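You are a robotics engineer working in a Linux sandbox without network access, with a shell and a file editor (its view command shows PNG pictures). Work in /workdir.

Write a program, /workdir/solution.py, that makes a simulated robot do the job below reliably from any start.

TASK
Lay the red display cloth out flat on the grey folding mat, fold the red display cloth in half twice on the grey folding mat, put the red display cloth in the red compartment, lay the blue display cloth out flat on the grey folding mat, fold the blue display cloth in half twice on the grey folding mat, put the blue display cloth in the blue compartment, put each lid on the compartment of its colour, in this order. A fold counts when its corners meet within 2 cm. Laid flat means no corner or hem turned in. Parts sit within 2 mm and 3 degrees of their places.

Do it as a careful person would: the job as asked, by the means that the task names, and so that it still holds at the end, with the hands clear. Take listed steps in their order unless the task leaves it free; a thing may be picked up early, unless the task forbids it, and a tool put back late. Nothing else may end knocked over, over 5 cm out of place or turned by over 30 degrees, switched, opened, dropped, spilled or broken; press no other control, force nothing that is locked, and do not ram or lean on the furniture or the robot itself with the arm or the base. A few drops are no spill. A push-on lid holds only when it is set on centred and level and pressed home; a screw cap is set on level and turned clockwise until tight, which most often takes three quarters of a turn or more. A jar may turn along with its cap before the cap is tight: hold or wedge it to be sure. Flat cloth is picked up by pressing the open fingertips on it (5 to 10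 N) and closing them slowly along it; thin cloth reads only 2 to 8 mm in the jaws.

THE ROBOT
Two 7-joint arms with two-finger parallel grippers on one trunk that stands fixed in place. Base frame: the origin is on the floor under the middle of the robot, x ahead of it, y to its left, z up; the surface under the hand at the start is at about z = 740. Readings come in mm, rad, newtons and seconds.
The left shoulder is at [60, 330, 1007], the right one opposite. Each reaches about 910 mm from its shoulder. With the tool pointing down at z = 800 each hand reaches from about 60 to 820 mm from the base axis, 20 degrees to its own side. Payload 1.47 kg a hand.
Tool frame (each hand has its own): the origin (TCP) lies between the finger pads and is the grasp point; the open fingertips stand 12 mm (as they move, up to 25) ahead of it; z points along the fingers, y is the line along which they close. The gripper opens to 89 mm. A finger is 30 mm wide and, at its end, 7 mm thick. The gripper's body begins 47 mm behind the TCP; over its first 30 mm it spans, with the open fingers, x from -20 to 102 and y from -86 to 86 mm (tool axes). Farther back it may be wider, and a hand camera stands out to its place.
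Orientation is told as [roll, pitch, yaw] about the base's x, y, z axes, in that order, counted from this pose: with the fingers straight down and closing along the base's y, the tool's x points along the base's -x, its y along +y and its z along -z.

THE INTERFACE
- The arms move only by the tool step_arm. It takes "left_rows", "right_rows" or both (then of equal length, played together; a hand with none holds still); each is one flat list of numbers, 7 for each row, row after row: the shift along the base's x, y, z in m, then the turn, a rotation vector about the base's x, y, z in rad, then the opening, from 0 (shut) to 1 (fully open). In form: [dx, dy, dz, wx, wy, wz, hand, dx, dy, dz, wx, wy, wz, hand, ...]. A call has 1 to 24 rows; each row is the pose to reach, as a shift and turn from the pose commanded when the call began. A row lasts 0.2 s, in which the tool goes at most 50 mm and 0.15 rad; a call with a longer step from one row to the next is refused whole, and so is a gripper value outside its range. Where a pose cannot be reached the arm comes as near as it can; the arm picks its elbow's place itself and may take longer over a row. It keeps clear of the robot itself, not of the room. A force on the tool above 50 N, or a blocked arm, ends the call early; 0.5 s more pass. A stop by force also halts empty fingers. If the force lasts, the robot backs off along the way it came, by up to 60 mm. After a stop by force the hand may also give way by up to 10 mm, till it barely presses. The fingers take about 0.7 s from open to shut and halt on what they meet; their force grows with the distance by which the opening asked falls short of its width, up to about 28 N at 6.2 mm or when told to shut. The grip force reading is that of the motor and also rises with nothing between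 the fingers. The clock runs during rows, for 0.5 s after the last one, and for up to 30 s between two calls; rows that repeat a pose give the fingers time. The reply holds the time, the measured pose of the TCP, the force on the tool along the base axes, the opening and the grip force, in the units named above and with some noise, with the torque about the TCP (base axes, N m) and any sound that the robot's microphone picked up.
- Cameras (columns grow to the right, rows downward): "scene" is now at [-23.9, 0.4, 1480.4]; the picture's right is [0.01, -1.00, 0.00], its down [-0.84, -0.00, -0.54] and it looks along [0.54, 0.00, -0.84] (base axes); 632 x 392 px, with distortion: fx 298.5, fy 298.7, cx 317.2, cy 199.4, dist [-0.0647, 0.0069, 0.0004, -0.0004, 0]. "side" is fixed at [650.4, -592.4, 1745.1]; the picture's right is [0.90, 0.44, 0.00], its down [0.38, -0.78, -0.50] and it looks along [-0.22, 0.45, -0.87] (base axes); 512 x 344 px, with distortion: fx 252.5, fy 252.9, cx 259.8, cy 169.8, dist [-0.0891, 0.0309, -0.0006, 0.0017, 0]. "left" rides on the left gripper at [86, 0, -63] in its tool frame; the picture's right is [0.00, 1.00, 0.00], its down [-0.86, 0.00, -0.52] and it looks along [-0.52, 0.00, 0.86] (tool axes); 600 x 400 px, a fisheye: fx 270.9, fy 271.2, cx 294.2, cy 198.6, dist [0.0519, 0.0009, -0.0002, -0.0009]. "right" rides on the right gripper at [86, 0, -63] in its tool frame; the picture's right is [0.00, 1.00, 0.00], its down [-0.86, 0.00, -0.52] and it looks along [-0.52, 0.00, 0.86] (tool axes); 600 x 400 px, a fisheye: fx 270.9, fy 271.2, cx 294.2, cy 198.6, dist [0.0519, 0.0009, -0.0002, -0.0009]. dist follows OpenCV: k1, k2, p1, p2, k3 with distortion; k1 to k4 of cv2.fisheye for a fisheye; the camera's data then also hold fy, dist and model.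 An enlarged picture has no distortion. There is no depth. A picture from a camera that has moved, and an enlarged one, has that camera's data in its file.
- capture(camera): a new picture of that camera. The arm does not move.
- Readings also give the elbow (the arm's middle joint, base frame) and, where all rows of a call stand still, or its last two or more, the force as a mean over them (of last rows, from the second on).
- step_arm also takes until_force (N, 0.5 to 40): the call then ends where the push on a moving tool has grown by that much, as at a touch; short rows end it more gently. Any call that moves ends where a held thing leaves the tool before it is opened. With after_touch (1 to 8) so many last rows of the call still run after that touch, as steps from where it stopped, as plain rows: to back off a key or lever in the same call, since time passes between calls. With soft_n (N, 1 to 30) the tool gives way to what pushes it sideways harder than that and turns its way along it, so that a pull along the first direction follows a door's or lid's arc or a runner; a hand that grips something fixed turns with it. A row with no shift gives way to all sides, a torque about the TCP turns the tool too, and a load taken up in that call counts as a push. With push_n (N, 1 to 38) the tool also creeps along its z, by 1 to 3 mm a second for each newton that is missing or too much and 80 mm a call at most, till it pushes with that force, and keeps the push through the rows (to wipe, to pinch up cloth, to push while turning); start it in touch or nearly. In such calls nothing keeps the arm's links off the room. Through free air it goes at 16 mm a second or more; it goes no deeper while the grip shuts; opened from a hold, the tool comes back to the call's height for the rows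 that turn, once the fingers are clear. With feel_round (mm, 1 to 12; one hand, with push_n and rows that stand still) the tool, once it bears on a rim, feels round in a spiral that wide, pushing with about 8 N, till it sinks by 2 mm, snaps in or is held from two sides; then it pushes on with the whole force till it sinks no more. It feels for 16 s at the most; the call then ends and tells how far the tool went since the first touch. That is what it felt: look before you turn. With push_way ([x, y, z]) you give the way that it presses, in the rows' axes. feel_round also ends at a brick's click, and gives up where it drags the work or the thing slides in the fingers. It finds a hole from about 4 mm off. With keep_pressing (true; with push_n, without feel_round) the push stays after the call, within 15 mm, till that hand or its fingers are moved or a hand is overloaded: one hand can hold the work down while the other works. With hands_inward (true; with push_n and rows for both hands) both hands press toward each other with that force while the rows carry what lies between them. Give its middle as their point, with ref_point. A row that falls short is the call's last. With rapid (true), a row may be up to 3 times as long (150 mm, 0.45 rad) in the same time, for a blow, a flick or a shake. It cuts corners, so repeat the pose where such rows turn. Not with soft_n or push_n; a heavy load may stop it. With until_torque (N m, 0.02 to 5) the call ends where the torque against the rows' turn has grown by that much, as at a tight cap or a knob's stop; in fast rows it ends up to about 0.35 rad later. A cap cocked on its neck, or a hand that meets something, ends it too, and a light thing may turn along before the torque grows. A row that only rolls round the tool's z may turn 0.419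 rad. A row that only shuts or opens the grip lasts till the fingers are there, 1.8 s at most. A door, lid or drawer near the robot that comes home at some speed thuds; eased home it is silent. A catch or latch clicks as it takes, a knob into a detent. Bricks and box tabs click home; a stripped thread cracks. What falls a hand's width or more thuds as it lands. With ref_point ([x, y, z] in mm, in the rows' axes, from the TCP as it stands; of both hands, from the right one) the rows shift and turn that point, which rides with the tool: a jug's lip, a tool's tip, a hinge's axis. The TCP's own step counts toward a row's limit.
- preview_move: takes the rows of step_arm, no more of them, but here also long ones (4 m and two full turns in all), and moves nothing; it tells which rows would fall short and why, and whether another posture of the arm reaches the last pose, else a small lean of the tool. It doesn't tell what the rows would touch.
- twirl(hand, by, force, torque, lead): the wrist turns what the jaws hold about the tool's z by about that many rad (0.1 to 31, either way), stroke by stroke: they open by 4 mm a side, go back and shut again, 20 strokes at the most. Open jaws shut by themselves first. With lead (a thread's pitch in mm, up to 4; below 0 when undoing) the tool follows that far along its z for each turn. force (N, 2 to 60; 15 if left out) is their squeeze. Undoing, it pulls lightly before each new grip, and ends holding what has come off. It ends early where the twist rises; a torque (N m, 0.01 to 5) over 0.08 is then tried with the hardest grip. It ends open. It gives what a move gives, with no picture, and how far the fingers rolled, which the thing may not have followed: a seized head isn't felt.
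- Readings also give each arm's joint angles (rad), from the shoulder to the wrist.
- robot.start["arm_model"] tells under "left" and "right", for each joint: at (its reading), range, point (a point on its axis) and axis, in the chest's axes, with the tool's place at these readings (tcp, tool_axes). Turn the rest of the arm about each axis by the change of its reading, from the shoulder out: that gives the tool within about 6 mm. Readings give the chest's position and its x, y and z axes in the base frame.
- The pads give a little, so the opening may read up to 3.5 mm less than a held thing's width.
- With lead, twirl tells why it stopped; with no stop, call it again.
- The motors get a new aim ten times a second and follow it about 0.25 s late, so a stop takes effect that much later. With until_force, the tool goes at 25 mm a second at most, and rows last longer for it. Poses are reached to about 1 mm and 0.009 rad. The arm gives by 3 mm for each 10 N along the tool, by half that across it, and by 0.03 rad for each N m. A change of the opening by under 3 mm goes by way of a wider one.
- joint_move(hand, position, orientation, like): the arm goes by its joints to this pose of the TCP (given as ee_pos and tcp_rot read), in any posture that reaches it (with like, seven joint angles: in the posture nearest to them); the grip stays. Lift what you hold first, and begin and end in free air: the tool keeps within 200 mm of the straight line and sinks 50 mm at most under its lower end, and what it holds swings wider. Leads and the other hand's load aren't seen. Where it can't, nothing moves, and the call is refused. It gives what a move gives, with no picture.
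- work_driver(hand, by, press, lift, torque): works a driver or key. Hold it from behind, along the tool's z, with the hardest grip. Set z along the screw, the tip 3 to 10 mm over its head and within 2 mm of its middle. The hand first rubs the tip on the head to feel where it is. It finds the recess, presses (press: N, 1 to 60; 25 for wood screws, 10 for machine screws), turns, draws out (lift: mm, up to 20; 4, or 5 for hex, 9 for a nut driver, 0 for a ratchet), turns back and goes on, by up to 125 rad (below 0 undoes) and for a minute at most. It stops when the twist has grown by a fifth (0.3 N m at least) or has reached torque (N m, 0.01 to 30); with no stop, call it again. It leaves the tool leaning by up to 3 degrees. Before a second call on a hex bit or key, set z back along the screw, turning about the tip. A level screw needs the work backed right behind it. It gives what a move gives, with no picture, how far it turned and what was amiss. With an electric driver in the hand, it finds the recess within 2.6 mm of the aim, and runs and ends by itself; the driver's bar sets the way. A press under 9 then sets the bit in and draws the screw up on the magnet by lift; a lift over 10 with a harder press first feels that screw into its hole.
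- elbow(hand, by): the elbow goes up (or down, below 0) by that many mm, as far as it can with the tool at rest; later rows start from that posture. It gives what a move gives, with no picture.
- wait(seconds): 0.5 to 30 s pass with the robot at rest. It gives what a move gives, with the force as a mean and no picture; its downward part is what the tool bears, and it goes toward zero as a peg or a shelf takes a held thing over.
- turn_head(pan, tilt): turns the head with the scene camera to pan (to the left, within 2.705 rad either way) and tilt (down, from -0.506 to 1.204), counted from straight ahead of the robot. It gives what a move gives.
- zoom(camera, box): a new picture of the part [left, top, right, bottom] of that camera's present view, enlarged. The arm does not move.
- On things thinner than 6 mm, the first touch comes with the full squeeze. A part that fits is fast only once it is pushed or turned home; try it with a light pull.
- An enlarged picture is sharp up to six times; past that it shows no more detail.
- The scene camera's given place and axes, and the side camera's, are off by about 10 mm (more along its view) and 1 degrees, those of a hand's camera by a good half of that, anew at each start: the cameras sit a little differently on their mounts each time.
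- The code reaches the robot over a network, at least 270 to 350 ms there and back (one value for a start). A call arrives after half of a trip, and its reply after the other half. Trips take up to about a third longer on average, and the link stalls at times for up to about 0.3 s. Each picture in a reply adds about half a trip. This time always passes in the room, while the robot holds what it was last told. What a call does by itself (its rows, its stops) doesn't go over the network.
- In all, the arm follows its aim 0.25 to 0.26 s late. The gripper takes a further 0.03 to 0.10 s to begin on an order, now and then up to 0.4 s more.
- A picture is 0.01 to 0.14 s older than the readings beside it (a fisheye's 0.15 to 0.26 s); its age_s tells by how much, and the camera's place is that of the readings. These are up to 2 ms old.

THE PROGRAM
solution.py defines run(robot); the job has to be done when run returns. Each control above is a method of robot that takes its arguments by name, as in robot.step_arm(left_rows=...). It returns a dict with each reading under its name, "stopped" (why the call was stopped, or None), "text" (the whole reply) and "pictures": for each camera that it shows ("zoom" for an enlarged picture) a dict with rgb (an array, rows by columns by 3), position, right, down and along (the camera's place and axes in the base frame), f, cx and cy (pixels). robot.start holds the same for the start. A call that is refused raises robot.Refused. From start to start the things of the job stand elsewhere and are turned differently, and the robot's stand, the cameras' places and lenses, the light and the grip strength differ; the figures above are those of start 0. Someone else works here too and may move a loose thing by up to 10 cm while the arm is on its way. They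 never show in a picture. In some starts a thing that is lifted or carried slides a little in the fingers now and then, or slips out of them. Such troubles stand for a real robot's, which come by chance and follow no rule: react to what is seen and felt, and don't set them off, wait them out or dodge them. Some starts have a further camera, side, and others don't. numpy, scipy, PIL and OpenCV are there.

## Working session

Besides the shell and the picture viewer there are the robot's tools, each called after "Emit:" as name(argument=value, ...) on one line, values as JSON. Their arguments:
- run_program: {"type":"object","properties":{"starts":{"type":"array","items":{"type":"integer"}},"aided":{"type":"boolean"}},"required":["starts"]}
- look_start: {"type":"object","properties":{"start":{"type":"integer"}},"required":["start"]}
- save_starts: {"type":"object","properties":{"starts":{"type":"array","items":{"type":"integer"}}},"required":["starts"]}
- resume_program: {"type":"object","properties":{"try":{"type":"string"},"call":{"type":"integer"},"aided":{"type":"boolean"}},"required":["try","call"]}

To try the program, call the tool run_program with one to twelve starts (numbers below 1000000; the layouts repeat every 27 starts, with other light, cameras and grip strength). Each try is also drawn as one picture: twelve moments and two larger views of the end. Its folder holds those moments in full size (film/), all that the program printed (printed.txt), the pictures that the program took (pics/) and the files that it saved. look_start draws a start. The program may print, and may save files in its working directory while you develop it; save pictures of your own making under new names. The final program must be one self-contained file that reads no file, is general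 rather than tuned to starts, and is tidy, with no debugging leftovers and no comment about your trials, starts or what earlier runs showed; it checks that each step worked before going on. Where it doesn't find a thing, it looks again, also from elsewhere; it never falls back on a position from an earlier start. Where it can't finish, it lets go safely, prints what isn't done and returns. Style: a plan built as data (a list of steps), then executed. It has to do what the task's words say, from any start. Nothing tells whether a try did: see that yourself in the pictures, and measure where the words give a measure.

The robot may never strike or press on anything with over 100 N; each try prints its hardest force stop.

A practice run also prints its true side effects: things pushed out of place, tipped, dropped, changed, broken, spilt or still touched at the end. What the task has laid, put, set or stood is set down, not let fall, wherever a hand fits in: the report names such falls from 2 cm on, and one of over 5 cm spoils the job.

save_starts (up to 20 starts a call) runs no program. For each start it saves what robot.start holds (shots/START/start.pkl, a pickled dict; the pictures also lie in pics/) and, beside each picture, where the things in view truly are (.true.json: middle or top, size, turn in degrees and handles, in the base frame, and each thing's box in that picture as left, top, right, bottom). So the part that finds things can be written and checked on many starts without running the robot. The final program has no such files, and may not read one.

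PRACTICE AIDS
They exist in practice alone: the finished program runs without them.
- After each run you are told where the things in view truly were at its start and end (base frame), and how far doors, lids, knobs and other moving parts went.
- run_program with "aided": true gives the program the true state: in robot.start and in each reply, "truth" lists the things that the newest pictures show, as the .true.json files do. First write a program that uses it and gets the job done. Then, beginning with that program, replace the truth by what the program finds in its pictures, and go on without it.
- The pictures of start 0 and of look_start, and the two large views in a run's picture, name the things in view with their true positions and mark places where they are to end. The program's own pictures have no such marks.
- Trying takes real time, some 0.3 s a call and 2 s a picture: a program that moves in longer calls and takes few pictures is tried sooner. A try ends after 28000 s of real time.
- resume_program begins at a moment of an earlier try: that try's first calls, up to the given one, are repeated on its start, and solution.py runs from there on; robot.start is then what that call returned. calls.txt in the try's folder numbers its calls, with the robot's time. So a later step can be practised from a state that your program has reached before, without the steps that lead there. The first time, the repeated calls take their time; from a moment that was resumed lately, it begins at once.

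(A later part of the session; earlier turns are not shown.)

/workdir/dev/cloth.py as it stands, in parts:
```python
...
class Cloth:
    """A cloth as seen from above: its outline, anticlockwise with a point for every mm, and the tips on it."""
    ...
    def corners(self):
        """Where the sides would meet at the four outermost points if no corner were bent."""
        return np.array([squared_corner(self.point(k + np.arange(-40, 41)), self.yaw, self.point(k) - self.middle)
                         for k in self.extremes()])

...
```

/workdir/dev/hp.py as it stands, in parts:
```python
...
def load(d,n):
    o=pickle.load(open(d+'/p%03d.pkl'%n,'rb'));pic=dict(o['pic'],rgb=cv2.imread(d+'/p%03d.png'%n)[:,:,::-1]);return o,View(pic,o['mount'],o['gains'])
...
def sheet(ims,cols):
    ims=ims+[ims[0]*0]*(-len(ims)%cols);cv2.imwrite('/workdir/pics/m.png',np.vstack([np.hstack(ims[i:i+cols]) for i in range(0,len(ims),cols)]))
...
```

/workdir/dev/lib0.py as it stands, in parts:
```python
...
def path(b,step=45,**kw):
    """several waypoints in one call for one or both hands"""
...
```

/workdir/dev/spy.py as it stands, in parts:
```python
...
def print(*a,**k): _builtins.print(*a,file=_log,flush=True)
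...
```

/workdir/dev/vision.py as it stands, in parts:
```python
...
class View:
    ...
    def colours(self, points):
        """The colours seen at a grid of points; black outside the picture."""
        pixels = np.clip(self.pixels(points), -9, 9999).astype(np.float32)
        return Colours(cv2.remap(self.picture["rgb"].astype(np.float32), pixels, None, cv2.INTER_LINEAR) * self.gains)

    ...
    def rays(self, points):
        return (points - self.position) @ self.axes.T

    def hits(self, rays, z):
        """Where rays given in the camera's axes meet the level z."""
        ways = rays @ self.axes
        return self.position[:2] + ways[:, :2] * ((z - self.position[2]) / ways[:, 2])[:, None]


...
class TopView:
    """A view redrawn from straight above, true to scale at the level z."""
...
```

```bash
cd /workdir; cat dev/mock.py dev/flat.py dev/snaps.py dev/f1.py dev/looks.py dev/hp.py dev/why.py dev/ed.py dev/sp.py dev/m.py; python3 dev/flat.py runs/040*
```

```text
import pickle,sys,traceback
exec(''.join(open(f'/workdir/dev/{n}.py').read() for n in('head','motion','vision','cloth','job','plan')))
class Fake:
    class Refused(Exception): pass
    def __init__(s,k):
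        s.start=pickle.load(open(f'/workdir/shots/{k}/start.pkl','rb'));s.r=dict(s.start);s.rot={h:Rotation.from_euler('y',np.pi) for h in HANDS};s.rows=0
    def step_arm(s,**k):
        s.r=dict(s.r,stopped=None,text='')
        for h in HANDS:
            if h+'_rows' in k:
                R=np.reshape(k[h+'_rows'],(-1,7));assert len(R)<=24
                P=np.vstack([np.zeros(7),R]);assert np.linalg.norm(np.diff(P[:,:3],axis=0),axis=1).max()<=.05*(3 if k.get('rapid') else 1)
                row=R[min(1,len(R)-1)] if 'until_force' in k else R[-1]
                if 'until_force' in k: s.r['stopped']='force'
                s.r[h+'_ee_pos']=list(np.add(s.r[h+'_ee_pos'],row[:3]*1e3));s.rot[h]=Rotation.from_rotvec(row[3:6])*s.rot[h]
                s.r[h+'_tcp_rot']=list((s.rot[h]*Rotation.from_euler('y',-np.pi)).as_euler('xyz'));s.r[h+'_grip_width']=max(s.w,row[6]*89)
        s.rows+=len(R);return s.r
    w=2.2
    def joint_move(s,**k): return s.r
    def turn_head(s,**k): return s.r
    def wait(s,**k): return s.r
    def capture(s,camera): return {'pictures':{camera:s.start['pictures'][camera]}}
    def zoom(s,camera,box): return {'pictures':{'zoom':s.start['pictures'][camera]}}
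def rect(c,a,b):
    P=c+np.array([[-a,-b],[a,-b],[a,b],[-a,b],[-a,-b]])/2
    return Cloth(np.vstack([np.linspace(p,q,200,endpoint=False) for p,q in zip(P,P[1:])]))
find_corner=lambda v,c,near,*o:near
if __name__=='__main__':
  for m in[(440,86),(490,-64),(640,86),(640,36),(590,-64),(440,-114),(540,-14)]:
    r=Fake(0);j=Job(r);j.mat=Spot(*m,0);j.box=Spot(m[0]-15,m[1]-283,0);j.work=Spot(*j.mat.at(np.clip(j.mat.local((480, 0)), (-46, -12), (35, 5))),0)
    def sc(colour,near=None,radius=215):
        j.view=j.look_down(j.work.xy if near is None else near,radius);j.cloth=nxt;j.cloth_outline[colour]=nxt.outline;return nxt
    j.see_cloth=sc;j.see_box=lambda hand='right':j.look_down(j.box.xy,230,hand,380,j.facing_along(hand,j.box.xy,np.pi/2));j.box_stands=lambda:True
    try:
        nxt=rect(j.mat.at((50,150)),120,150);j.pull_aside('blue')
        nxt=rect(j.work.xy,250,250);sc('red');g=j.first_to_suit(nxt.side_pairs());print(g[0]['right'].xy.round(),end='');nxt.single_grips([]);nxt.hem_pairs([]);j.pinch(*g);j.spread_out();j.lay_flat('red');j.smooth_corners(nxt)
        nxt=rect(j.work.xy+(62,0),124,250);j.fold_once('red')
        nxt=rect(j.work.xy+(62,-62),124,124);j.fold_again('red');j.stow('red');j.stow('blue');j.withdraw();print(m,'ok',r.rows)
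    except Exception: print(m,traceback.format_exc()[-500:])
if __name__=='__main__' and len(sys.argv)>1:
  exec(open('/workdir/dev/exp9.py').read().split('def run')[0])
  for m in[(440,86),(640,86),(590,-64),(440,-114)]:
   for v,(OFF,OVER_THE_WALL) in V3.items():
    j.mat=Spot(*m,0);j.box=Spot(m[0]-15,m[1]-283,0);j.work=Spot(*j.mat.at(np.clip(j.mat.local((480, 0)), (-46, -12), (35, 5))),0)
    try: nxt=rect(j.work.xy+(42,62),124,124);sc('red');j.stow('red');j.stow('blue');j.look_down(j.compartment('red').xy,130,'right',330,0.0,np.ones(2)*30);j.slide('right',j.box.xy,np.ones(2),750);print('ok',end=' ')
    except Exception: print(m,v,traceback.format_exc()[-300:])
import pickle,sys,os,numpy as np
# one line per cloth: the spread before each round and how many hands were used (x: a miss)
sel=[];R=[]
for d in sys.argv[1:]:
    if not os.path.exists(d+'/looks.pkl'): continue
    L=pickle.load(open(d+'/looks.pkl','rb'));s=d.split('start')[-1]
    for c in('red','blue'):
        seq=[]
        for l in L:
            if l['colour']!=c: continue
            o=l['truth'].get('lies_open',0)
            if l.get('step','lay_flat')!='lay_flat' : continue
            if o>.97 and 'step' not in l: seq.append('FLAT');break
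            if l.get('flat'): seq.append('FLAT');R.append(len(seq)-1);break
            if l['grips']: seq.append('%d%s%s'%(100*o,l.get('kind') or ' sp'[len(l['grips'])],'x'*(min(l.get('widths',{0:0}).values())<.6)))
        s+=' | '+' '.join(seq)
    print(s)
if R: print(len(R),'flat, mean rounds',np.mean(R))
import sys,re,numpy as np,os
from scipy.spatial.distance import pdist
# spread of the corners (3D/2D) at each stage; with V=stage the layers' offsets from the bottom one
rows=[];V=os.environ.get('V','').split(',')
for d in sys.argv[1:]:
    order=None;row=None;last=None
    for l in open(d+'/log.txt'):
        if l.startswith('   CLOTH'): last=np.array(eval(l[l.index('[['):])) if '[[' in l else last
        if l.startswith('Done: lay'): order=[np.argmax(last[:,:2]@v) for v in((1,1),(-1,1),(-1,-1),(1,-1))];row=[d.split('start')[-1]+l.split()[3][0]];rows.append(row);inbox=0
        if l.startswith('   VARIANT'): row.append(l.split()[1])
        if l.startswith('   SNAP') and order:
            tag,n,col,c,top,w=eval(l[8:]);inbox|=tag=='top';c=np.array(c)[order]-[0,0,742+4*inbox];tag='end' if inbox and tag=='smooth' else tag
            if tag=='fold2': s='H%.0f,%.0f'%(np.linalg.norm(c[0]-c[1]),np.linalg.norm(c[2]-c[3]))
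            else: s='%s %.0f/%.0f'%(tag[:2],pdist(c).max(),pdist(c[:,:2]).max())+(' w%.1f'%w if tag=='drag' else '')+(' top%d'%top if tag=='end' else '')
            if tag in V: s+='[z%d|'%c[0,2]+'|'.join('%d,%d,%d'%tuple(c[i]-c[0]*[1,1,0]) for i in(1,2,3))+']'
            row.append(s)
print('\n'.join(' '.join(r) for r in sorted(rows,key=lambda r:[x for x in r if x in('low','lean','hang','off')])))
import numpy as np,sys
for d in sys.argv[1:]:
    ws=''
    for l in open(d+'/log.txt'):
        if l.startswith('   CLOTH'): last=np.array(eval(l[l.index('[['):])) if '[[' in l else last
        if 'pinch<fold_over' in l: ws=[x for x in l.split() if x[0]=='w']
        if l.startswith('Done: lay'): order=[np.argmax(last[:,:2]@v) for v in((1,1),(-1,1),(-1,-1),(1,-1))];z0=last[order][:,2]-742
        if l.startswith('   SNAP') and 'fold2' in l:
            tag,n,col,c,top,w=eval(l[8:]);c=np.array(c)[order]-[0,0,742]
            print(d[-2:]+col[0],n,*z0,'L',int(c[0,2]),(c[1]-c[0]*[1,1,0]).astype(int).tolist(),'R',int(c[3,2]),(c[2]-c[3]*[1,1,0]).astype(int).tolist(),*ws)
import pickle,json,glob,time,sys,os
exec(''.join(open(f'/workdir/dev/{n}.py').read() for n in('head','motion','vision','cloth')))
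# looks.py size cols rundirs...   (run:lo-hi limits the call numbers)
sz,cols=int(sys.argv[1]),int(sys.argv[2]);ims=[]
def load(f):
    o=pickle.load(open(f,'rb'));p=o['pic'];p['rgb']=np.ascontiguousarray(cv2.imread(f[:-3]+'png')[:,:,::-1]);return o,View(p,o['mount'],o['gains'])
for d in sys.argv[3:]:
    d,_,rng=d.partition(':');lo,hi=map(int,rng.split('-')) if rng else (0,9999)
    if not os.path.exists(d+'/looks.pkl'): continue
    for L in pickle.load(open(d+'/looks.pkl','rb')):
        if not lo<=L['n']<=hi: continue
        o,v=load(d+'/p%03d.pkl'%L['n']);c=(L['outline'].min(0)+L['outline'].max(0))/2;H=max(85,np.ptp(L['outline'],axis=0).max()/2+15) if os.environ.get('FIT') else 185;g=2*H/sz
        k=(np.arange(sz)-sz/2)*g;xy=np.stack([np.tile((c[0]-k)[:,None],(1,sz)),np.tile(c[1]-k,(sz,1))],-1)
        im=cv2.remap(cv2.GaussianBlur(v.picture['rgb'],(0,0),max(.3,g*.4))[:,:,::-1].copy(),v.pixels(lifted(xy,743)).astype(np.float32),None,1)
        P=lambda q:(int(round((c[1]-q[1])/g+sz/2)),int(round((c[0]-q[0])/g+sz/2)))
        for q in L['truth'].get('own_corners',[]): cv2.circle(im,P(q),2,(0,255,0) if q[2]<747 else (255,255,255),-1)
        for h,(q,n,*_) in L['grips'].items():
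            cv2.line(im,P(q),P(q+20*n),(0,255,255) if h=='left' else (255,255,0),2)
            if 'widths' in L and h in L['widths']: cv2.putText(im,'%.1f'%L['widths'][h],tuple(np.clip(np.add(P(q+42*n),(-10,4)),(0,24),sz-24).tolist()),0,.4,(255,255,255),1)
        cv2.putText(im,'%s:%d %.2f/%s %s'%(d.split('start')[-1],L['n'],Cloth(L['outline']).spread,L['truth'].get('lies_open',''),L.get('variant','')),(3,13),0,.45,(0,0,0),1)
        ims.append(im)
    if not os.environ.get('PACK'): ims+=[ims[0]*0]*(-len(ims)%cols)
ims+=[ims[0]*0]*(-len(ims)%cols)
cv2.imwrite('/workdir/pics/m.png',np.vstack([np.hstack(ims[i:i+cols]) for i in range(0,len(ims),cols)]))
import pickle,glob,sys,numpy as np
exec(''.join(open(f'/workdir/dev/{n}.py').read() for n in('head','motion','vision','cloth')))
def load(d,n):
    o=pickle.load(open(d+'/p%03d.pkl'%n,'rb'));pic=dict(o['pic'],rgb=cv2.imread(d+'/p%03d.png'%n)[:,:,::-1]);return o,View(pic,o['mount'],o['gains'])
def tile(v,c,half=40,z=746,label='',size=270):
    mid=c[:,:2].mean(0)-10;g=2*half/size;t=TopView(v,mid,half,z,g);L=np.log(t.colours.rgb.max(-1)+4)
    L=cv2.GaussianBlur(L,(0,0),1.2);hp=L-cv2.medianBlur((L*45).astype(np.uint8),41)/45.
    im=np.clip(150+hp*500,0,255).astype(np.uint8);im=cv2.cvtColor(im,cv2.COLOR_GRAY2BGR)[:size,:size].copy()
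    for p,q in zip(v.hits(v.rays(c),z),c): cv2.circle(im,tuple(int(x) for x in (p-mid+half)/g),2,(0,255,0) if q[2]<c[:,2].max() else (0,0,255),-1)
    im=np.ascontiguousarray(im.transpose(1,0,2)[::-1,::-1]);cv2.putText(im,label,(2,12),0,.42,(0,255,255),1);return im
def sheet(ims,cols):
    ims=ims+[ims[0]*0]*(-len(ims)%cols);cv2.imwrite('/workdir/pics/m.png',np.vstack([np.hstack(ims[i:i+cols]) for i in range(0,len(ims),cols)]))
if __name__=='__main__':
    ims=[]
    for d in sorted(glob.glob('runs/035*')):
        for l in pickle.load(open(d+'/looks.pkl','rb')):
            if l['step']=='stow':
                o,v=load(d,l['n']);c=np.array(l['truth']['own_corners']);ims.append(tile(v,c,label=d[-2:]+l['colour'][0]+str((v.position-c.mean(0)).astype(int))))
    sheet(ims[:21],7);print(v.picture['rgb'].shape,v.focal)
import sys
sys.argv,args=sys.argv[:1],sys.argv[1:]
src=open('/workdir/dev/mock.py').read().split("if __name__")[0];exec(src)
np.set_printoptions(precision=1,suppress=True,linewidth=200)
for a in args:
    d,n=a.split(':');n=int(n);d='/workdir/runs/'+d
    L=[l for l in pickle.load(open(d+'/looks.pkl','rb')) if l['n']==n][0];o=pickle.load(open(d+'/p%03d.pkl'%n,'rb'))
    j=Job(Fake(0));j.mat=Spot(*o['mat']);j.box=Spot(*o['box']);c=Cloth(L['outline'])
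    print(a,'mat',j.mat.xy.round(),'tips',[(*t.xy.astype(int).tolist(),int(t.angle),int(t.bluntness)) for t in c.tips])
    for g in c.hem_pairs([])[:4]:
        why=[]
        for x in g:
            s=''
            for h in HANDS:
                p=j.astride(x,j.arms.bearing(h,x.xy));s+=h[0]+'%.1f/%d '%(j.effort(h,x,p),j.arms.range_to(h,p.xy))
            why.append('%s %s'%(x.xy.round(),s))
        print('   ',why,bool(j.deal_out(g)))
def sub(path,*pairs):
    path='/workdir/dev/'+path+'.py';s=open(path).read()
    for a,b in zip(pairs[::2],pairs[1::2]):
        if isinstance(a,tuple):
            assert s.count(a[0])==1,(s.count(a[0]),a[0]);i=s.index(a[0]);j=s.index(a[1],i+1) if a[1] else len(s);s=s[:i]+b+s[j:]
        else:
            assert s.count(a)==1,(s.count(a),a);s=s.replace(a,b)
    open(path,'w').write(s)
import sys,re,subprocess
# montage of the SNAP pictures with a tag
tag=sys.argv[1];cols,size=sys.argv[2:4];fs=[]
for d in sys.argv[4:]:
    for l in open(d+'/log.txt'):
        if l.startswith('   SNAP'):
            t=eval(l[8:])
            if t[0] in tag.split(','): fs.append('%s/p%03d.png'%(d,t[1]));print(d.split('start')[-1]+t[2][0],end=' ')
subprocess.run(['python3','dev/m.py',cols,size,*fs])
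import sys,cv2,numpy as np
# usage: m.py cols size files...
import os
if os.path.exists("/workdir/pics/m.png"): os.remove("/workdir/pics/m.png")
cols=int(sys.argv[1]);sz=int(sys.argv[2]);ims=[]
for f in sys.argv[3:]:
    im=cv2.imread(f);s=sz/max(im.shape[:2]);im=cv2.resize(im,None,fx=s,fy=s,interpolation=cv2.INTER_AREA if s<1 else cv2.INTER_CUBIC)
    cv2.putText(im,f.split('/')[-1][:-4],(3,14),0,.45,(0,255,255),1);ims.append(im)
H=max(i.shape[0] for i in ims);W=max(i.shape[1] for i in ims)
rows=(len(ims)+cols-1)//cols;o=np.zeros((rows*H,cols*W,3),np.uint8)
for k,i in enumerate(ims):o[k//cols*H:k//cols*H+i.shape[0],k%cols*W:k%cols*W+i.shape[1]]=i
cv2.imwrite('/workdir/pics/m.png',o)
0 | 24s 35s 48d 52t FLAT | 22s 39d 53t 94S 95S 97S 93S 98S FLAT
10 | 24s 49dx 54h 81hx 79h FLAT | 22s 38s
11 | 28s 56h 77h 82h 82h 82h 86hx 80s 52d 22s 39d 30s 63h 57h 96S FLAT | 23s 55d 33s 41d 63t 96S 97S
15 | 20s 51s 53d 41t 44s 38dx 40s 35d 42t 47s 47d 42t 79h FLAT | 22s 46dx 48h 50h 50s 38d
19 | 22s 36d 59h FLAT | 22s 42d 49t FLAT
20 | 27s 53h FLAT | 21s 40d 52h FLAT
21 | 23s 41d 45t 61h 96S 45s 38d 43t 49h 52h FLAT | 22s 39d 47t 25s 34d 43t 50s 41d 46t 84h
26 | 20sx 21s 53d 50t FLAT | 19s 52h FLAT
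4 | 24s 56h FLAT | 22s 45d 45t 80h FLAT
5 | 25s 38d 67h 98S FLAT | 28s 36d 52h FLAT
7 | 28s 48d 46t 84h FLAT | 28s 44d 50tx 50h FLAT
9 | 34s 41d 48t 50hx 49s 38d 50t 66h 73h 85h 85h 86h 84h 90S FLAT | 
19 flat, mean rounds 5.631578947368421
```

```bash
cd /workdir; grep -n -A32 '^#16[0-9] see_cloth' runs/040_start15/log.txt | cut -c1-260 | sed -n 1,60p
```

```text
(no output)
```

```bash
cd /workdir; awk '/^#168 /,/^#190 /' runs/040_start15/log.txt | sed 's/ j[-0-9.,]*//g' | cut -c1-230; echo; awk '/^#159 /,/^#181 /' runs/040_start4/log.txt | sed 's/ j[-0-9.,]*//g'| cut -c1-230; python3 dev/f1.py runs/040*
```

```text
#168 stroke<smooth_corners  r974 t511.2 | L n20 [392.0,-40.0,800.3] F[-1,-1,0] w3.0 g0 | R n20 [384.2,-222.1,798.3] F[0,0,-1] w3.6 g0
#169 stroke<smooth_corners  r981 t515.2 | L n16 [380.0,-26.3,767.1] F[0,2,9] w39.9 g1 | R n16 [367.9,-232.6,767.0] F[1,0,7] w40.2 g0
#170 stroke<smooth_corners  r983 t517.2 | L n6 [374.0,-19.4,798.4] F[1,1,0] w52.2 g0 | R n6 [362.3,-236.7,798.8] F[1,-1,0] w52.1 g0
#171 look_down<see_cloth  r985 t520.6 | L n9 [477.1,260.0,949.7] F[0,0,1] w88.9 g0 | R n9 [432.4,-86.8,1062.9] F[-1,0,1] w88.6 g0
#172 look_down<see_cloth zoom['right'] r986 t
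   CLOTH red spread 1.00 sides [259. 255. 253. 251.] cut [3. 2. 5. 2.] TRUE 0.95 757.0 [[358, -1, 743], [344, -247, 750], [599, -277, 746], [600, -27, 757]]
Done: lay the red cloth out flat on the mat.
#173 pinch<fold_over  r989 t524.8 | L n10 [364.7,-17.4,786.5] F[1,1,-1] w31.4 g0 | R n10 [351.8,-239.9,783.7] F[0,0,0] w31.7 g0
#174 pinch<fold_over  r1026 t538.6 | L n17 [349.4,-20.4,768.0] F[3,0,9] w2.4 g14 | R n17 [338.7,-235.8,767.9] F[1,0,5] w2.3 g10
#175 pinch<fold_over  r1031 t539.8 | L n2 [351.6,-18.3,785.4] F[0,-1,0] w2.1 g14 | R n2 [343.7,-235.8,789.9] F[0,1,0] w2.3 g10
#176 fold_over<halve  r1036 t541.8 | L n5 [469.0,-27.5,849.6] F[0,-2,0] w2.1 g14 | R n5 [463.2,-247.2,852.0] F[0,3,0] w2.3 g10
#177 fold_over<halve capture['left'] r1038 t
   CORNER [589. -21.] [582. -20.] TRUE [[470, -17, 832], [462, -251, 835], [575, -272, 745], [569, -23, 757]]
#178 fold_over<halve capture['right'] r1040 t
   CORNER [ 582. -276.] [ 580. -270.] TRUE [[470, -16, 832], [462, -251, 836], [575, -272, 745], [569, -23, 757]]
#179 fold_over<halve  r1045 t544.6 | L n5 [555.0,-33.7,786.8] F[0,-2,-1] w2.1 g13 | R n5 [554.1,-252.8,789.6] F[0,2,0] w2.3 g10
#180 fold_over<halve  r1048 t545.9 | L n2 [559.3,-34.4,775.9] F[0,-2,0] w2.1 g14 | R n2 [557.4,-253.8,776.5] F[0,2,0] w2.3 g10
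#181 release<fold_over  r1053 t547.9 | L n6 [569.1,-34.8,816.5] F[0,0,0] w15.9 g0 | R n6 [568.8,-254.2,816.5] F[1,0,0] w16.0 g0
#182 stroke<fold_over  r1054 t550.1 | L n3 [527.0,-32.1,799.8] F[0,0,0] w3.2 g0 | R n3 [528.7,-253.0,800.5] F[-1,0,0] w4.0 g0
#183 stroke<fold_over  r1063 t554.1 | L n16 [553.9,-34.8,768.9] F[-2,2,5] w38.4 g0 | R n16 [551.1,-252.7,768.7] F[-1,0,8] w38.5 g1
#184 stroke<fold_over  r1066 t556.1 | L n6 [558.9,-34.3,801.9] F[1,0,0] w49.6 g0 | R n6 [554.9,-253.0,800.5] F[-1,0,0] w49.5 g0
#185 halve<fold zoom['left'] r1067 t
   SNAP ('fold2', 185, 'red', [[615.0, -29.0, 743.0], [574.0, -264.0, 747.0], [573.0, -273.0, 745.0], [577.0, -18.0, 748.0]], 757.0, 49.6)
#186 look_down<see_cloth  r1071 t559.3 | L n9 [479.8,259.0,951.3] F[-1,0,1] w88.6 g0 | R n9 [464.3,-77.2,1064.7] F[1,0,-1] w88.8 g0
#187 look_down<see_cloth zoom['right'] r1072 t
   CLOTH red spread 0.51 sides [127. 254. 139. 248.] cut [2. 2. 6. 1.] TRUE 0.5 757.0 [[615, -29, 743], [574, -264, 747], [573, -273, 745], [577, -18, 748]]
Done: fold the red cloth in half.
   VARIANT a55
#188 quarter<fold  r1073 t561.3 | L n3 [483.8,375.1,951.8] F[1,0,0] w88.6 g0
#189 pinch<fold_over  r1075 t564.9 | L n13 [483.7,375.1,951.8] F[0,1,0] w88.6 g0 | R n13 [523.0,-249.7,785.9] F[0,0,0] w48.4 g0
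#190 pinch<fold_over  r1086 t569.9 | R n21 [530.0,-228.9,768.1] F[0,-3,8] w10.9 g20

#159 stroke<smooth_corners  r588 t387.3 | L n16 [389.5,178.2,767.4] F[1,-1,5] w40.1 g0 | R n16 [378.1,-32.1,767.6] F[1,0,5] w40.1 g1
#160 stroke<smooth_corners  r593 t389.4 | L n6 [384.8,182.9,799.6] F[0,1,0] w52.3 g0 | R n6 [372.0,-37.2,800.0] F[-1,0,0] w51.7 g0
#161 look_down<see_cloth  r598 t393.0 | L n10 [437.3,19.9,1064.4] F[1,0,-1] w88.7 g0 | R n10 [479.9,-339.0,952.2] F[0,-1,-1] w88.9 g0
#162 look_down<see_cloth zoom['left'] r599 t
   CLOTH blue spread 1.03 sides [255. 254. 258. 260.] cut [3. 1. 2. 1.] TRUE 0.98 755.0 [[366, 203, 743], [353, -53, 755], [599, -79, 746], [622, 174, 743]]
Done: lay the blue cloth out flat on the mat.
#163 pinch<fold_overoint_move['left'] r601 t395.9 | L n0 [436.9,18.8,1064.7] F[0,0,0] w88.7 g0
#164 pinch<fold_over  r603 t398.9 | L n10 [371.7,187.4,787.3] F[-1,1,0] w31.9 g0 | R n10 [353.9,-40.2,788.2] F[-1,0,0] w32.3 g0
#165 pinch<fold_over  r612 t403.4 | L n17 [360.9,188.5,767.6] F[2,0,9] w2.3 g28 | R n17 [341.5,-38.2,768.8] F[2,-1,10] w2.9 g28
#166 pinch<fold_over  r616 t404.6 | L n2 [363.4,189.6,786.7] F[0,-1,0] w2.3 g28 | R n2 [343.7,-41.1,786.0] F[0,0,0] w1.9 g28
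#167 fold_over<halve  r622 t406.5 | L n5 [483.4,175.4,851.1] F[0,1,0] w2.3 g28 | R n5 [461.9,-52.4,850.0] F[0,-1,0] w1.9 g28
#168 fold_over<halve capture['left'] r625 t
   CORNER [603. 174.] [594. 178.] TRUE [[484, 190, 826], [461, -63, 840], [571, -74, 746], [593, 181, 743]]
#169 fold_over<halve capture['right'] r628 t
   CORNER [579. -79.] [ 622. -133.] TRUE [[484, 190, 826], [461, -63, 840], [571, -74, 746], [593, 181, 743]]
#170 fold_over<halve  r637 t410.0 | L n8 [565.3,149.1,790.6] F[4,-20,0] w2.3 g28 | R n8 [590.7,-95.7,789.6] F[-3,21,0] w1.9 g28
#171 fold_over<halve  r643 t411.2 | L n2 [571.0,152.6,779.7] F[5,-36,-1] w2.3 g28 | R n2 [598.5,-100.7,778.6] F[-5,37,1] w1.9 g28
#172 release<fold_over  r648 t413.4 | L n6 [582.7,180.9,814.5] F[0,0,0] w15.9 g0 | R n6 [617.3,-136.0,814.8] F[0,0,0] w15.4 g0
#173 stroke<fold_over  r650 t415.3 | L n3 [542.5,184.3,798.4] F[1,0,0] w4.4 g0 | R n3 [577.1,-132.6,798.6] F[1,1,0] w4.2 g0
#174 stroke<fold_over  r659 t419.4 | L n16 [563.4,164.3,768.5] F[-2,1,8] w38.4 g1 | R n16 [592.9,-115.6,765.3] F[0,0,1] w37.8 g0
#175 stroke<fold_over  r663 t421.4 | L n6 [567.5,165.1,800.3] F[0,0,0] w49.7 g0 | R n6 [598.8,-116.5,801.0] F[0,0,1] w50.3 g0
#176 halve<fold zoom['left'] r665 t
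   SNAP ('fold2', 176, 'blue', [[615.0, 160.0, 756.0], [622.0, -86.0, 742.0], [601.0, -80.0, 743.0], [580.0, 172.0, 743.0]], 756.0, 49.7)
#177 look_down<see_cloth  r668 t424.8 | L n9 [461.7,-0.4,1064.5] F[-1,0,1] w88.9 g0 | R n9 [480.8,-340.1,953.0] F[0,0,-1] w88.8 g0
#178 look_down<see_cloth zoom['left'] r669 t
   CLOTH blue spread 0.57 sides [136. 255. 141. 262.] cut [6. 5. 3. 2.] TRUE 0.54 756.0 [[615, 160, 756], [622, -86, 742], [601, -80, 743], [580, 172, 743]]
Done: fold the blue cloth in half.
   VARIANT a70
#179 quarter<fold  r672 t428.7 | L n12 [479.8,561.3,954.1] F[0,0,-1] w88.9 g0
#180 pinch<fold_over  r676 t432.5 | L n15 [479.2,560.3,953.4] F[-1,1,0] w88.9 g0 | R n15 [551.3,-79.8,787.0] F[0,0,1] w48.3 g0
#181 pinch<fold_over  r687 t437.6 | R n21 [554.2,-59.4,768.1] F[0,-4,12] w10.4 g24
t0r 91 1 1 1 1 L 1 [-12, -1, 9] R 1 [7, 5, 7] w1.8 w1.5
t0b 264 7 10 7 1 L 5 [-7, 0, 4] R 1 [0, 6, 11] w1.6 w1.6
10r 104 4 7 1 1 L 1 [-5, -2, 3] R 1 [-4, 3, 15] w1.5 w2.6
10r 233 1 1 10 1 L 1 [-4, -3, 40] R 1 [1, 2, 5] w1.8 w2.0
11r 210 1 5 5 10 L 1 [1, -3, 2] R 7 [8, 7, 11] w2.3 w2.1
15r 185 15 1 8 4 L 6 [38, -11, 1] R 3 [1, 9, 5] w2.1 w2.3
19r 83 1 10 11 1 L 1 [-3, 4, 2] R 1 [-1, 7, 4] w2.0 w1.8
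19b 181 1 1 12 4 L 1 [-1, -4, 7] R 5 [-11, 2, 5] w1.9 w2.4
20r 71 1 1 4 1 L 1 [2, -8, 14] R 1 [2, 3, 11] w2.5 w2.8
20b 166 1 2 11 1 L 1 [-3, 0, 3] R 1 [-8, 2, 3] w1.7 w1.9
21r 185 2 7 5 7 L 1 [-6, 1, 3] R 5 [-7, 7, 6] w2.0 w2.3
26r 88 2 8 8 7 L 1 [-4, 1, 2] R 6 [-10, 4, 5] w1.8 w1.5
26b 192 1 1 2 6 L 1 [-3, 0, 13] R 3 [-3, 4, 14] w2.3 w2.4
t4r 70 1 1 4 1 L 1 [4, -4, 13] R 1 [-4, 1, 3] w2.4 w1.8
t4b 176 1 1 13 4 L 1 [35, -12, 14] R 1 [21, -6, 0] w2.3 w1.9
t4b 284 5 1 11 8 L 6 [-8, -6, 18] R 4 [4, 2, 5] w2.5 w2.1
t5r 97 3 1 14 1 L 2 [-1, -9, 8] R 1 [0, -2, 6] w1.5 w1.9
t5b 200 5 3 5 13 L 2 [8, -8, 6] R 9 [-3, -4, 9] w3.3 w1.7
t7r 91 1 2 11 1 L 1 [6, -4, 11] R 1 [-3, 0, 5] w2.3 w1.9
t7b 200 4 4 6 5 L 2 [2, -4, 7] R 5 [-2, 1, 8] w2.4 w1.7
t9r 189 18 10 18 1 L 8 [-3, -3, 9] R 1 [-11, 1, 6] w1.9 w2.2
```

```bash
cd /workdir; V=smooth,iron,top python3 dev/snaps.py runs/040* | sed 's/ en .*//; s/ re [0-9/]*//; s/ fo [0-9/]*//' | cut -c1-260
```

```text
10r H6,15 a70
4b H39,22 a70
9r H4,12 a70
0r H14,10 a70 hang ir 23/17[z1|-10,-1,8|-13,3,7|-16,-5,17] to 22/17[z1|-17,-4,7|-13,1,9|-7,-9,20] light
20r H15,11 a55 hang ir 22/12[z1|4,-6,11|-6,-1,7|-3,-12,19] to 44/44[z1|2,25,11|-15,41,5|-6,27,19] light
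26b H12,12 a55 hang ir 13/10[z1|2,0,3|-1,10,2|5,6,11] to 30/29[z1|0,10,5|-18,16,1|11,20,8] firm
4r H13,5 a55 hang ir 27/23[z1|7,-4,11|-3,-4,9|10,-21,14] to 143/140[z1|-68,68,39|-80,46,51|36,-25,9] light
11r H3,11 a70 lean ir 16/15[z1|1,-2,2|-8,6,6|-5,-9,9] to 19/17[z1|0,-4,3|-7,-3,8|-3,-17,10] firm
15r H40,9 a55 lean ir 42/41[z5|35,-16,1|32,-14,8|31,-27,13] to 30/30[z4|30,-4,2|5,2,11|14,-10,15] firm
19r H5,8 a70 lean ir 17/12[z1|-2,4,2|-11,5,13|-7,-5,15] to 29/28[z4|0,2,6|-26,9,13|-12,-9,16] firm
5b H12,5 a70 lean ir 22/22[z1|8,-4,4|-11,7,3|-7,-9,5] to 22/22[z4|3,-4,7|-18,3,5|-14,-11,5] light
7r H12,5 a55 lean ir 28/21[z1|5,-2,10|1,0,11|10,-19,19] to 34/28[z1|8,-3,11|3,-4,13|15,-24,20] firm
0b H7,12 a55 low ir 21/17[z3|-7,0,4|-10,3,6|-5,-13,18] to 23/17[z3|-7,-4,4|-10,-3,7|-1,-17,18] firm
10r H39,5 a55 low ir 22/15[z1|-5,-1,13|-8,0,13|-7,-13,17] to 37/33[z1|-3,-5,15|-6,-14,14|3,-33,18] light
20b H4,8 a70 low ir 16/13[z1|-3,2,2|-12,5,10|-6,1,10] to 21/21[z1|-4,4,2|-15,6,13|0,-9,11] firm
26r H4,11 a70 low ir 38/38[z1|-5,3,2|-28,25,1|-13,25,1] to 19/19[z1|1,-6,3|-12,8,5|-4,9,7] light
4b H16,5 a55 low ir 9/9[z8|-1,-3,9|-1,1,12|-7,-5,11] to 17/16[z7|-5,-4,16|-8,-2,15|-14,-8,13] firm
19b H7,11 a55 off ir 22/18[z1|0,-3,6|-18,-2,14|-2,-9,7] to 19/18[z1|3,-9,7|-14,-3,13|-1,-14,7] light
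21r H6,10 a55 off ir 35/31[z1|-8,2,4|-11,-18,14|4,-27,19] to 37/36[z1|-5,3,5|-11,-19,13|4,-32,15] firm
5r H11,5 a55 off ir 24/20[z2|-1,-8,9|-7,4,11|2,-14,22] to 27/26[z3|0,-5,9|-5,2,10|9,-20,17] firm
7b H7,4 a70 off ir 14/14[z1|1,-2,7|-7,1,5|0,-11,8] to 15/14[z2|1,-3,8|-9,0,5|0,-11,8] light
```

```bash
cd /workdir; cat > dev/t7.py <<'E'
import sys;sys.path.insert(0,'dev')
from hp import *
ims=[]
for d in sorted(glob.glob('runs/040*')):
    for l in pickle.load(open(d+'/looks.pkl','rb')):
        if l['step']=='fold' and Cloth(l['outline']).spread<.36:
            o,v=load(d,l['n']);c=np.array(l['truth']['own_corners']);k=Cloth(l['outline']).corners()[2]
            cc=c.copy()
            mid=k-45;half=70;size=260;g=2*half/size;t=TopView(v,mid,half,746,g)
            im=np.clip(t.colours.rgb[:size,:size,::-1]*1.0,0,255).astype(np.uint8).copy()
            for p,q in zip(v.hits(v.rays(c),746),c): cv2.circle(im,tuple(int(x) for x in (p-mid+half)/g),1,(0,255,0) if q[2]<c[:,2].max() else (255,255,255),-1)
            im=np.ascontiguousarray(im.transpose(1,0,2)[::-1,::-1]);cv2.putText(im,d[-2:]+l['colour'][0]+str(l['n'])+str((v.position-c.mean(0)).astype(int)),(2,12),0,.42,(0,255,255),1);ims.append(im)
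sheet(ims[:21],7);print(v.picture['rgb'].shape,v.focal)
E
python3 dev/t7.py
```

```text
(600, 600, 3) [471.3 471.3]
```

View /workdir/pics/m.png

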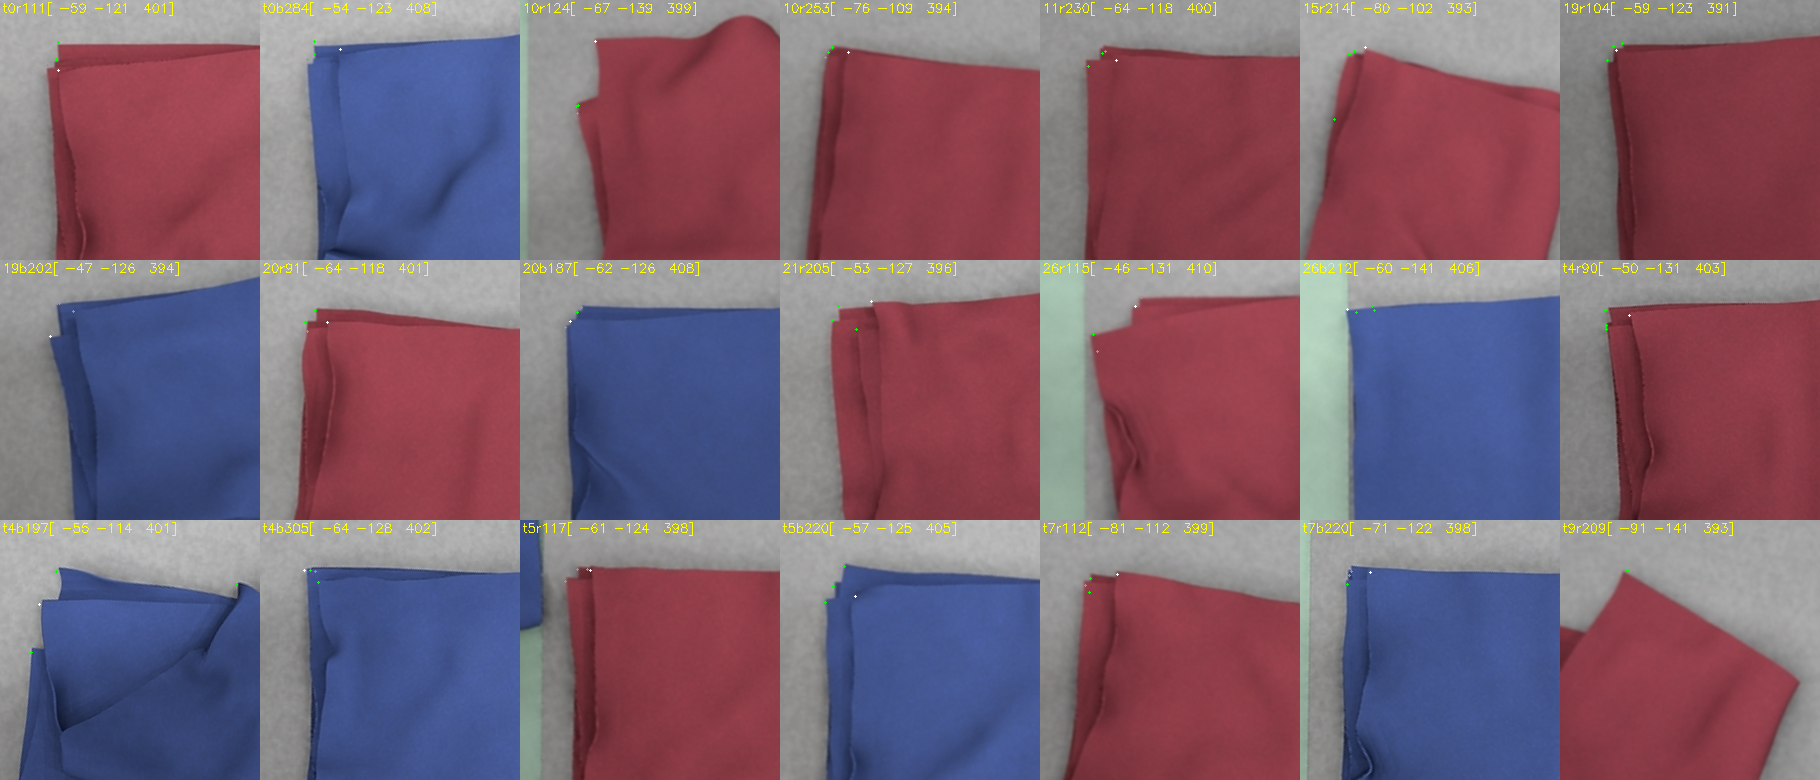

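```bash
cd /workdir; for a in 10:106:124 9:191:209 26:90:115; do IFS=: read s lo hi <<<$a; echo == $s; awk "/^#$lo /,/^#$((hi+1)) /" runs/040_start$s/log.txt | sed 's/ j[-0-9.,]*//g; s/ r[0-9]* t[0-9.]*//; s/| L n[0-9]* [^|]*w88[^|]*//;s/| R n[0-9]* [^|]*w88[^|]*//' | cut -c1-200; done
```

```text
== 10
#106 look_down<see_cloth zoom['left']
   CLOTH red spread 0.52 sides [127. 257. 128. 261.] cut [3. 1. 2. 3.] TRUE 0.5 759.0 [[693, 207, 743], [695, -50, 743], [691, -47, 757], [688, 205, 745]]
Done: fold the red cloth in half.
   VARIANT a70
#107 pinch<fold_over  | L n13 [626.3,-36.3,784.7] F[1,0,1] w48.1 g0 
#108 pinch<fold_over  | L n21 [626.0,-19.4,768.4] F[0,-2,7] w6.8 g14
#109 pinch<fold_over  | L n2 [624.5,-8.3,785.9] F[0,0,0] w6.0 g11
#110 fold_over<quarter  | L n5 [622.8,77.6,851.2] F[1,0,0] w6.0 g12
#111 fold_over<quarter capture['left']
   CORNER [694. 186.] [694. 209.] TRUE [[693, 206, 743], [673, 49, 832], [688, 66, 845], [689, 204, 745]]
#112 fold_over<quarter  | L n7 [622.5,159.4,811.1] F[0,0,0] w4.7 g28
#113 fold_over<quarter  | L n2 [623.2,178.1,798.6] F[0,1,0] w4.7 g28
#114 release<fold_over  | L n6 [624.7,219.5,830.6] F[0,0,0] w20.4 g0
#115 fold_over<quarter zoom['left']
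   SNAP ('rel', 115, 'red', [[693.0, 206.0, 743.0], [683.0, 195.0, 764.0], [687.0, 201.0, 747.0], [689.0, 204.0, 745.0]], 768.0, 20.4)
#116 stroke<fold_over  | L n8 [626.1,134.8,803.3] F[0,0,1] w3.6 g0
#117 stroke<fold_over  | L n16 [625.0,168.2,767.6] F[0,0,3] w56.8 g0
#118 stroke<fold_over  | L n6 [624.5,174.3,799.9] F[1,0,0] w69.1 g0
#119 quarter<fold zoom['left']
   SNAP ('fold4', 119, 'red', [[693.0, 209.0, 743.0], [683.0, 196.0, 764.0], [687.0, 204.0, 746.0], [689.0, 207.0, 745.0]], 767.0, 69.1)
#120 stroke<smooth_open_corner  | L n6 [645.5,158.2,804.8] F[0,0,1] w3.7 g0
#121 stroke<smooth_open_corner  | L n16 [666.2,181.3,767.0] F[1,0,2] w56.4 g0
#122 stroke<smooth_open_corner  | L n6 [669.3,183.7,800.0] F[1,-1,0] w68.8 g0
#123 look_down<see_cloth  
#124 look_down<see_cloth zoom['left']
   CLOTH red spread 0.28 sides [145. 120. 158. 134.] cut [ 7. 14. 15. 21.] TRUE 0.27 774.0 [[692, 224, 743], [726, 212, 748], [692, 222, 745], [688, 223, 744]]
Could not fold the red cloth in half again: the corners of the red cloth do not meet.
#125 let_go  
== 9
#191 look_down<see_cloth zoom['right']
   CLOTH red spread 0.53 sides [128. 261. 128. 265.] cut [2. 3. 1. 3.] TRUE 0.53 756.0 [[582, -155, 743], [580, 103, 750], [577, 100, 751], [571, -154, 748]]
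Done: fold the red cloth in half.
   VARIANT a70
#192 pinch<fold_over  | L n16 [511.3,-140.0,785.3] F[0,0,-1] w48.1 g0 
#193 pinch<fold_over  | L n21 [511.9,-121.6,768.3] F[0,-2,8] w9.5 g25
#194 pinch<fold_over  | L n2 [511.5,-111.7,785.8] F[0,-1,0] w9.0 g23
#195 fold_over<quarter  | L n5 [511.3,-22.8,851.9] F[0,0,0] w2.6 g6
#196 fold_over<quarter capture['left']
   CORNER [581.  86.] [581. 106.] TRUE [[589, -83, 801], [580, 100, 750], [577, 97, 751], [558, -37, 817]]
#197 fold_over<quarter  | L n7 [511.1,57.2,810.2] F[0,0,0] w2.6 g5
#198 fold_over<quarter  | L n2 [512.8,74.9,799.8] F[0,0,0] w2.6 g5
#199 release<fold_over  | L n6 [511.0,114.8,831.1] F[-1,0,1] w19.4 g0
#200 fold_over<quarter zoom['left']
   SNAP ('rel', 200, 'red', [[613.0, 18.0, 751.0], [580.0, 100.0, 750.0], [576.0, 102.0, 750.0], [554.0, 68.0, 774.0]], 774.0, 19.4)
#201 stroke<fold_over  | L n8 [513.1,32.8,803.5] F[0,0,0] w4.2 g0
#202 stroke<fold_over  | L n16 [513.7,63.5,767.1] F[0,1,4] w57.1 g0
#203 stroke<fold_over  | L n6 [513.0,69.6,800.8] F[0,1,0] w68.3 g0
#204 quarter<fold zoom['left']
   SNAP ('fold4', 204, 'red', [[613.0, 47.0, 751.0], [583.0, 105.0, 751.0], [580.0, 109.0, 750.0], [558.0, 106.0, 771.0]], 771.0, 68.3)
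#205 stroke<smooth_open_corner  | L n6 [533.6,53.6,804.4] F[0,0,0] w4.4 g0
#206 stroke<smooth_open_corner  | L n16 [554.9,76.9,768.1] F[-1,-1,4] w56.2 g1
#207 stroke<smooth_open_corner  | L n6 [557.6,82.4,799.9] F[0,0,0] w68.2 g0
#208 look_down<see_cloth  | L n16 [480.1,373.8,952.2] F[0,0,0] w87.0 g0 
#209 look_down<see_cloth zoom['right']
   CLOTH red spread 0.31 sides [146. 120. 167. 135.] cut [ 6.  8. 10. 20.] TRUE 0.3 770.0 [[635, 81, 751], [608, 119, 749], [605, 123, 749], [593, 126, 770]]
Could not fold the red cloth in half again: the corners of the red cloth do not meet.
#210 let_go  | L n3 [480.9,373.7,956.8] F[-1,0,0] w87.0 g0 
== 26
#90 look_down<see_cloth zoom['right']
   CLOTH red spread 0.52 sides [129. 257. 127. 261.] cut [2. 1. 3. 3.] TRUE 0.5 756.0 [[596, 119, 744], [600, 118, 743], [603, -137, 748], [593, -133, 747]]
Done: fold the red cloth in half.
   VARIANT a70
#91 pinch<fold_over  | L n16 [531.1,-117.3,787.7] F[-1,0,0] w47.7 g0 
#92 pinch<fold_over  | L n21 [535.7,-100.0,768.3] F[-1,-3,10] w10.5 g26
#93 pinch<fold_over  | L n2 [534.4,-90.5,782.7] F[-1,0,0] w10.9 g26
Trying again: the hem has bunched up in the fingers.
#94 let_go<fold  | L n1 [534.4,-90.6,776.8] F[1,0,1] w10.9 g26
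#95 let_go<fold  | L n3 [535.0,-90.0,781.5] F[-1,0,0] w39.9 g0 
#96 look_down<see_cloth  
#97 look_down<see_cloth zoom['right']
   CLOTH red spread 0.50 sides [128. 252. 128. 257.] cut [6. 4. 4. 2.] TRUE 0.48 762.0 [[596, 121, 744], [600, 119, 743], [600, -131, 744], [592, -128, 751]]
#98 pinch<fold_over  | L n15 [536.2,-107.5,782.3] F[0,0,1] w54.4 g0 
#99 pinch<fold_over  | L n23 [533.0,-82.2,767.9] F[-2,-1,9] w4.9 g28
#100 pinch<fold_over  | L n2 [531.5,-71.7,786.2] F[0,0,1] w4.9 g28
#101 fold_over<quarter  | L n5 [530.9,4.6,850.8] F[0,-2,0] w4.9 g28
#102 fold_over<quarter capture['left']
   CORNER [600. 103.] [599. 129.] TRUE [[596, 125, 744], [601, 124, 743], [589, -22, 824], [582, -20, 834]]
#103 fold_over<quarter  | L n7 [528.6,80.5,810.1] F[0,0,0] w4.2 g28
#104 fold_over<quarter  | L n2 [531.2,92.5,798.4] F[0,1,0] w4.2 g28
#105 release<fold_over  | L n6 [528.8,134.2,831.4] F[0,0,0] w20.3 g0
#106 fold_over<quarter zoom['left']
   SNAP ('rel', 106, 'red', [[596.0, 125.0, 744.0], [601.0, 124.0, 743.0], [583.0, 89.0, 770.0], [575.0, 113.0, 776.0]], 782.0, 20.3)
#107 stroke<fold_over  | L n8 [533.9,51.3,804.6] F[0,0,1] w3.0 g0
#108 stroke<fold_over  | L n16 [531.1,84.6,767.1] F[-1,1,6] w60.2 g2
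#109 stroke<fold_over  | L n6 [529.2,91.3,797.3] F[0,1,0] w73.4 g0
#110 quarter<fold zoom['left']
   SNAP ('fold4', 110, 'red', [[594.0, 127.0, 744.0], [600.0, 123.0, 743.0], [579.0, 149.0, 744.0], [570.0, 146.0, 743.0]], 770.0, 73.4)
#111 stroke<smooth_open_corner  | L n6 [549.5,76.8,803.4] F[-1,0,0] w3.9 g0
#112 stroke<smooth_open_corner  | L n16 [572.4,99.3,766.6] F[-1,0,4] w57.0 g1
#113 stroke<smooth_open_corner  | L n6 [576.1,103.9,799.5] F[0,0,0] w67.9 g0
#114 look_down<see_cloth  
#115 look_down<see_cloth zoom['right']
   CLOTH red spread 0.28 sides [132. 140. 141. 132.] cut [ 3.  3. 17.  2.] TRUE 0.27 770.0 [[594, 124, 744], [599, 121, 743], [579, 147, 743], [570, 145, 743]]
Done: fold the red cloth in half again.
   VARIANT low
#116 press_crease<stow  | L n13 [546.8,14.4,803.3] F[0,0,0] w4.7 g0 
```

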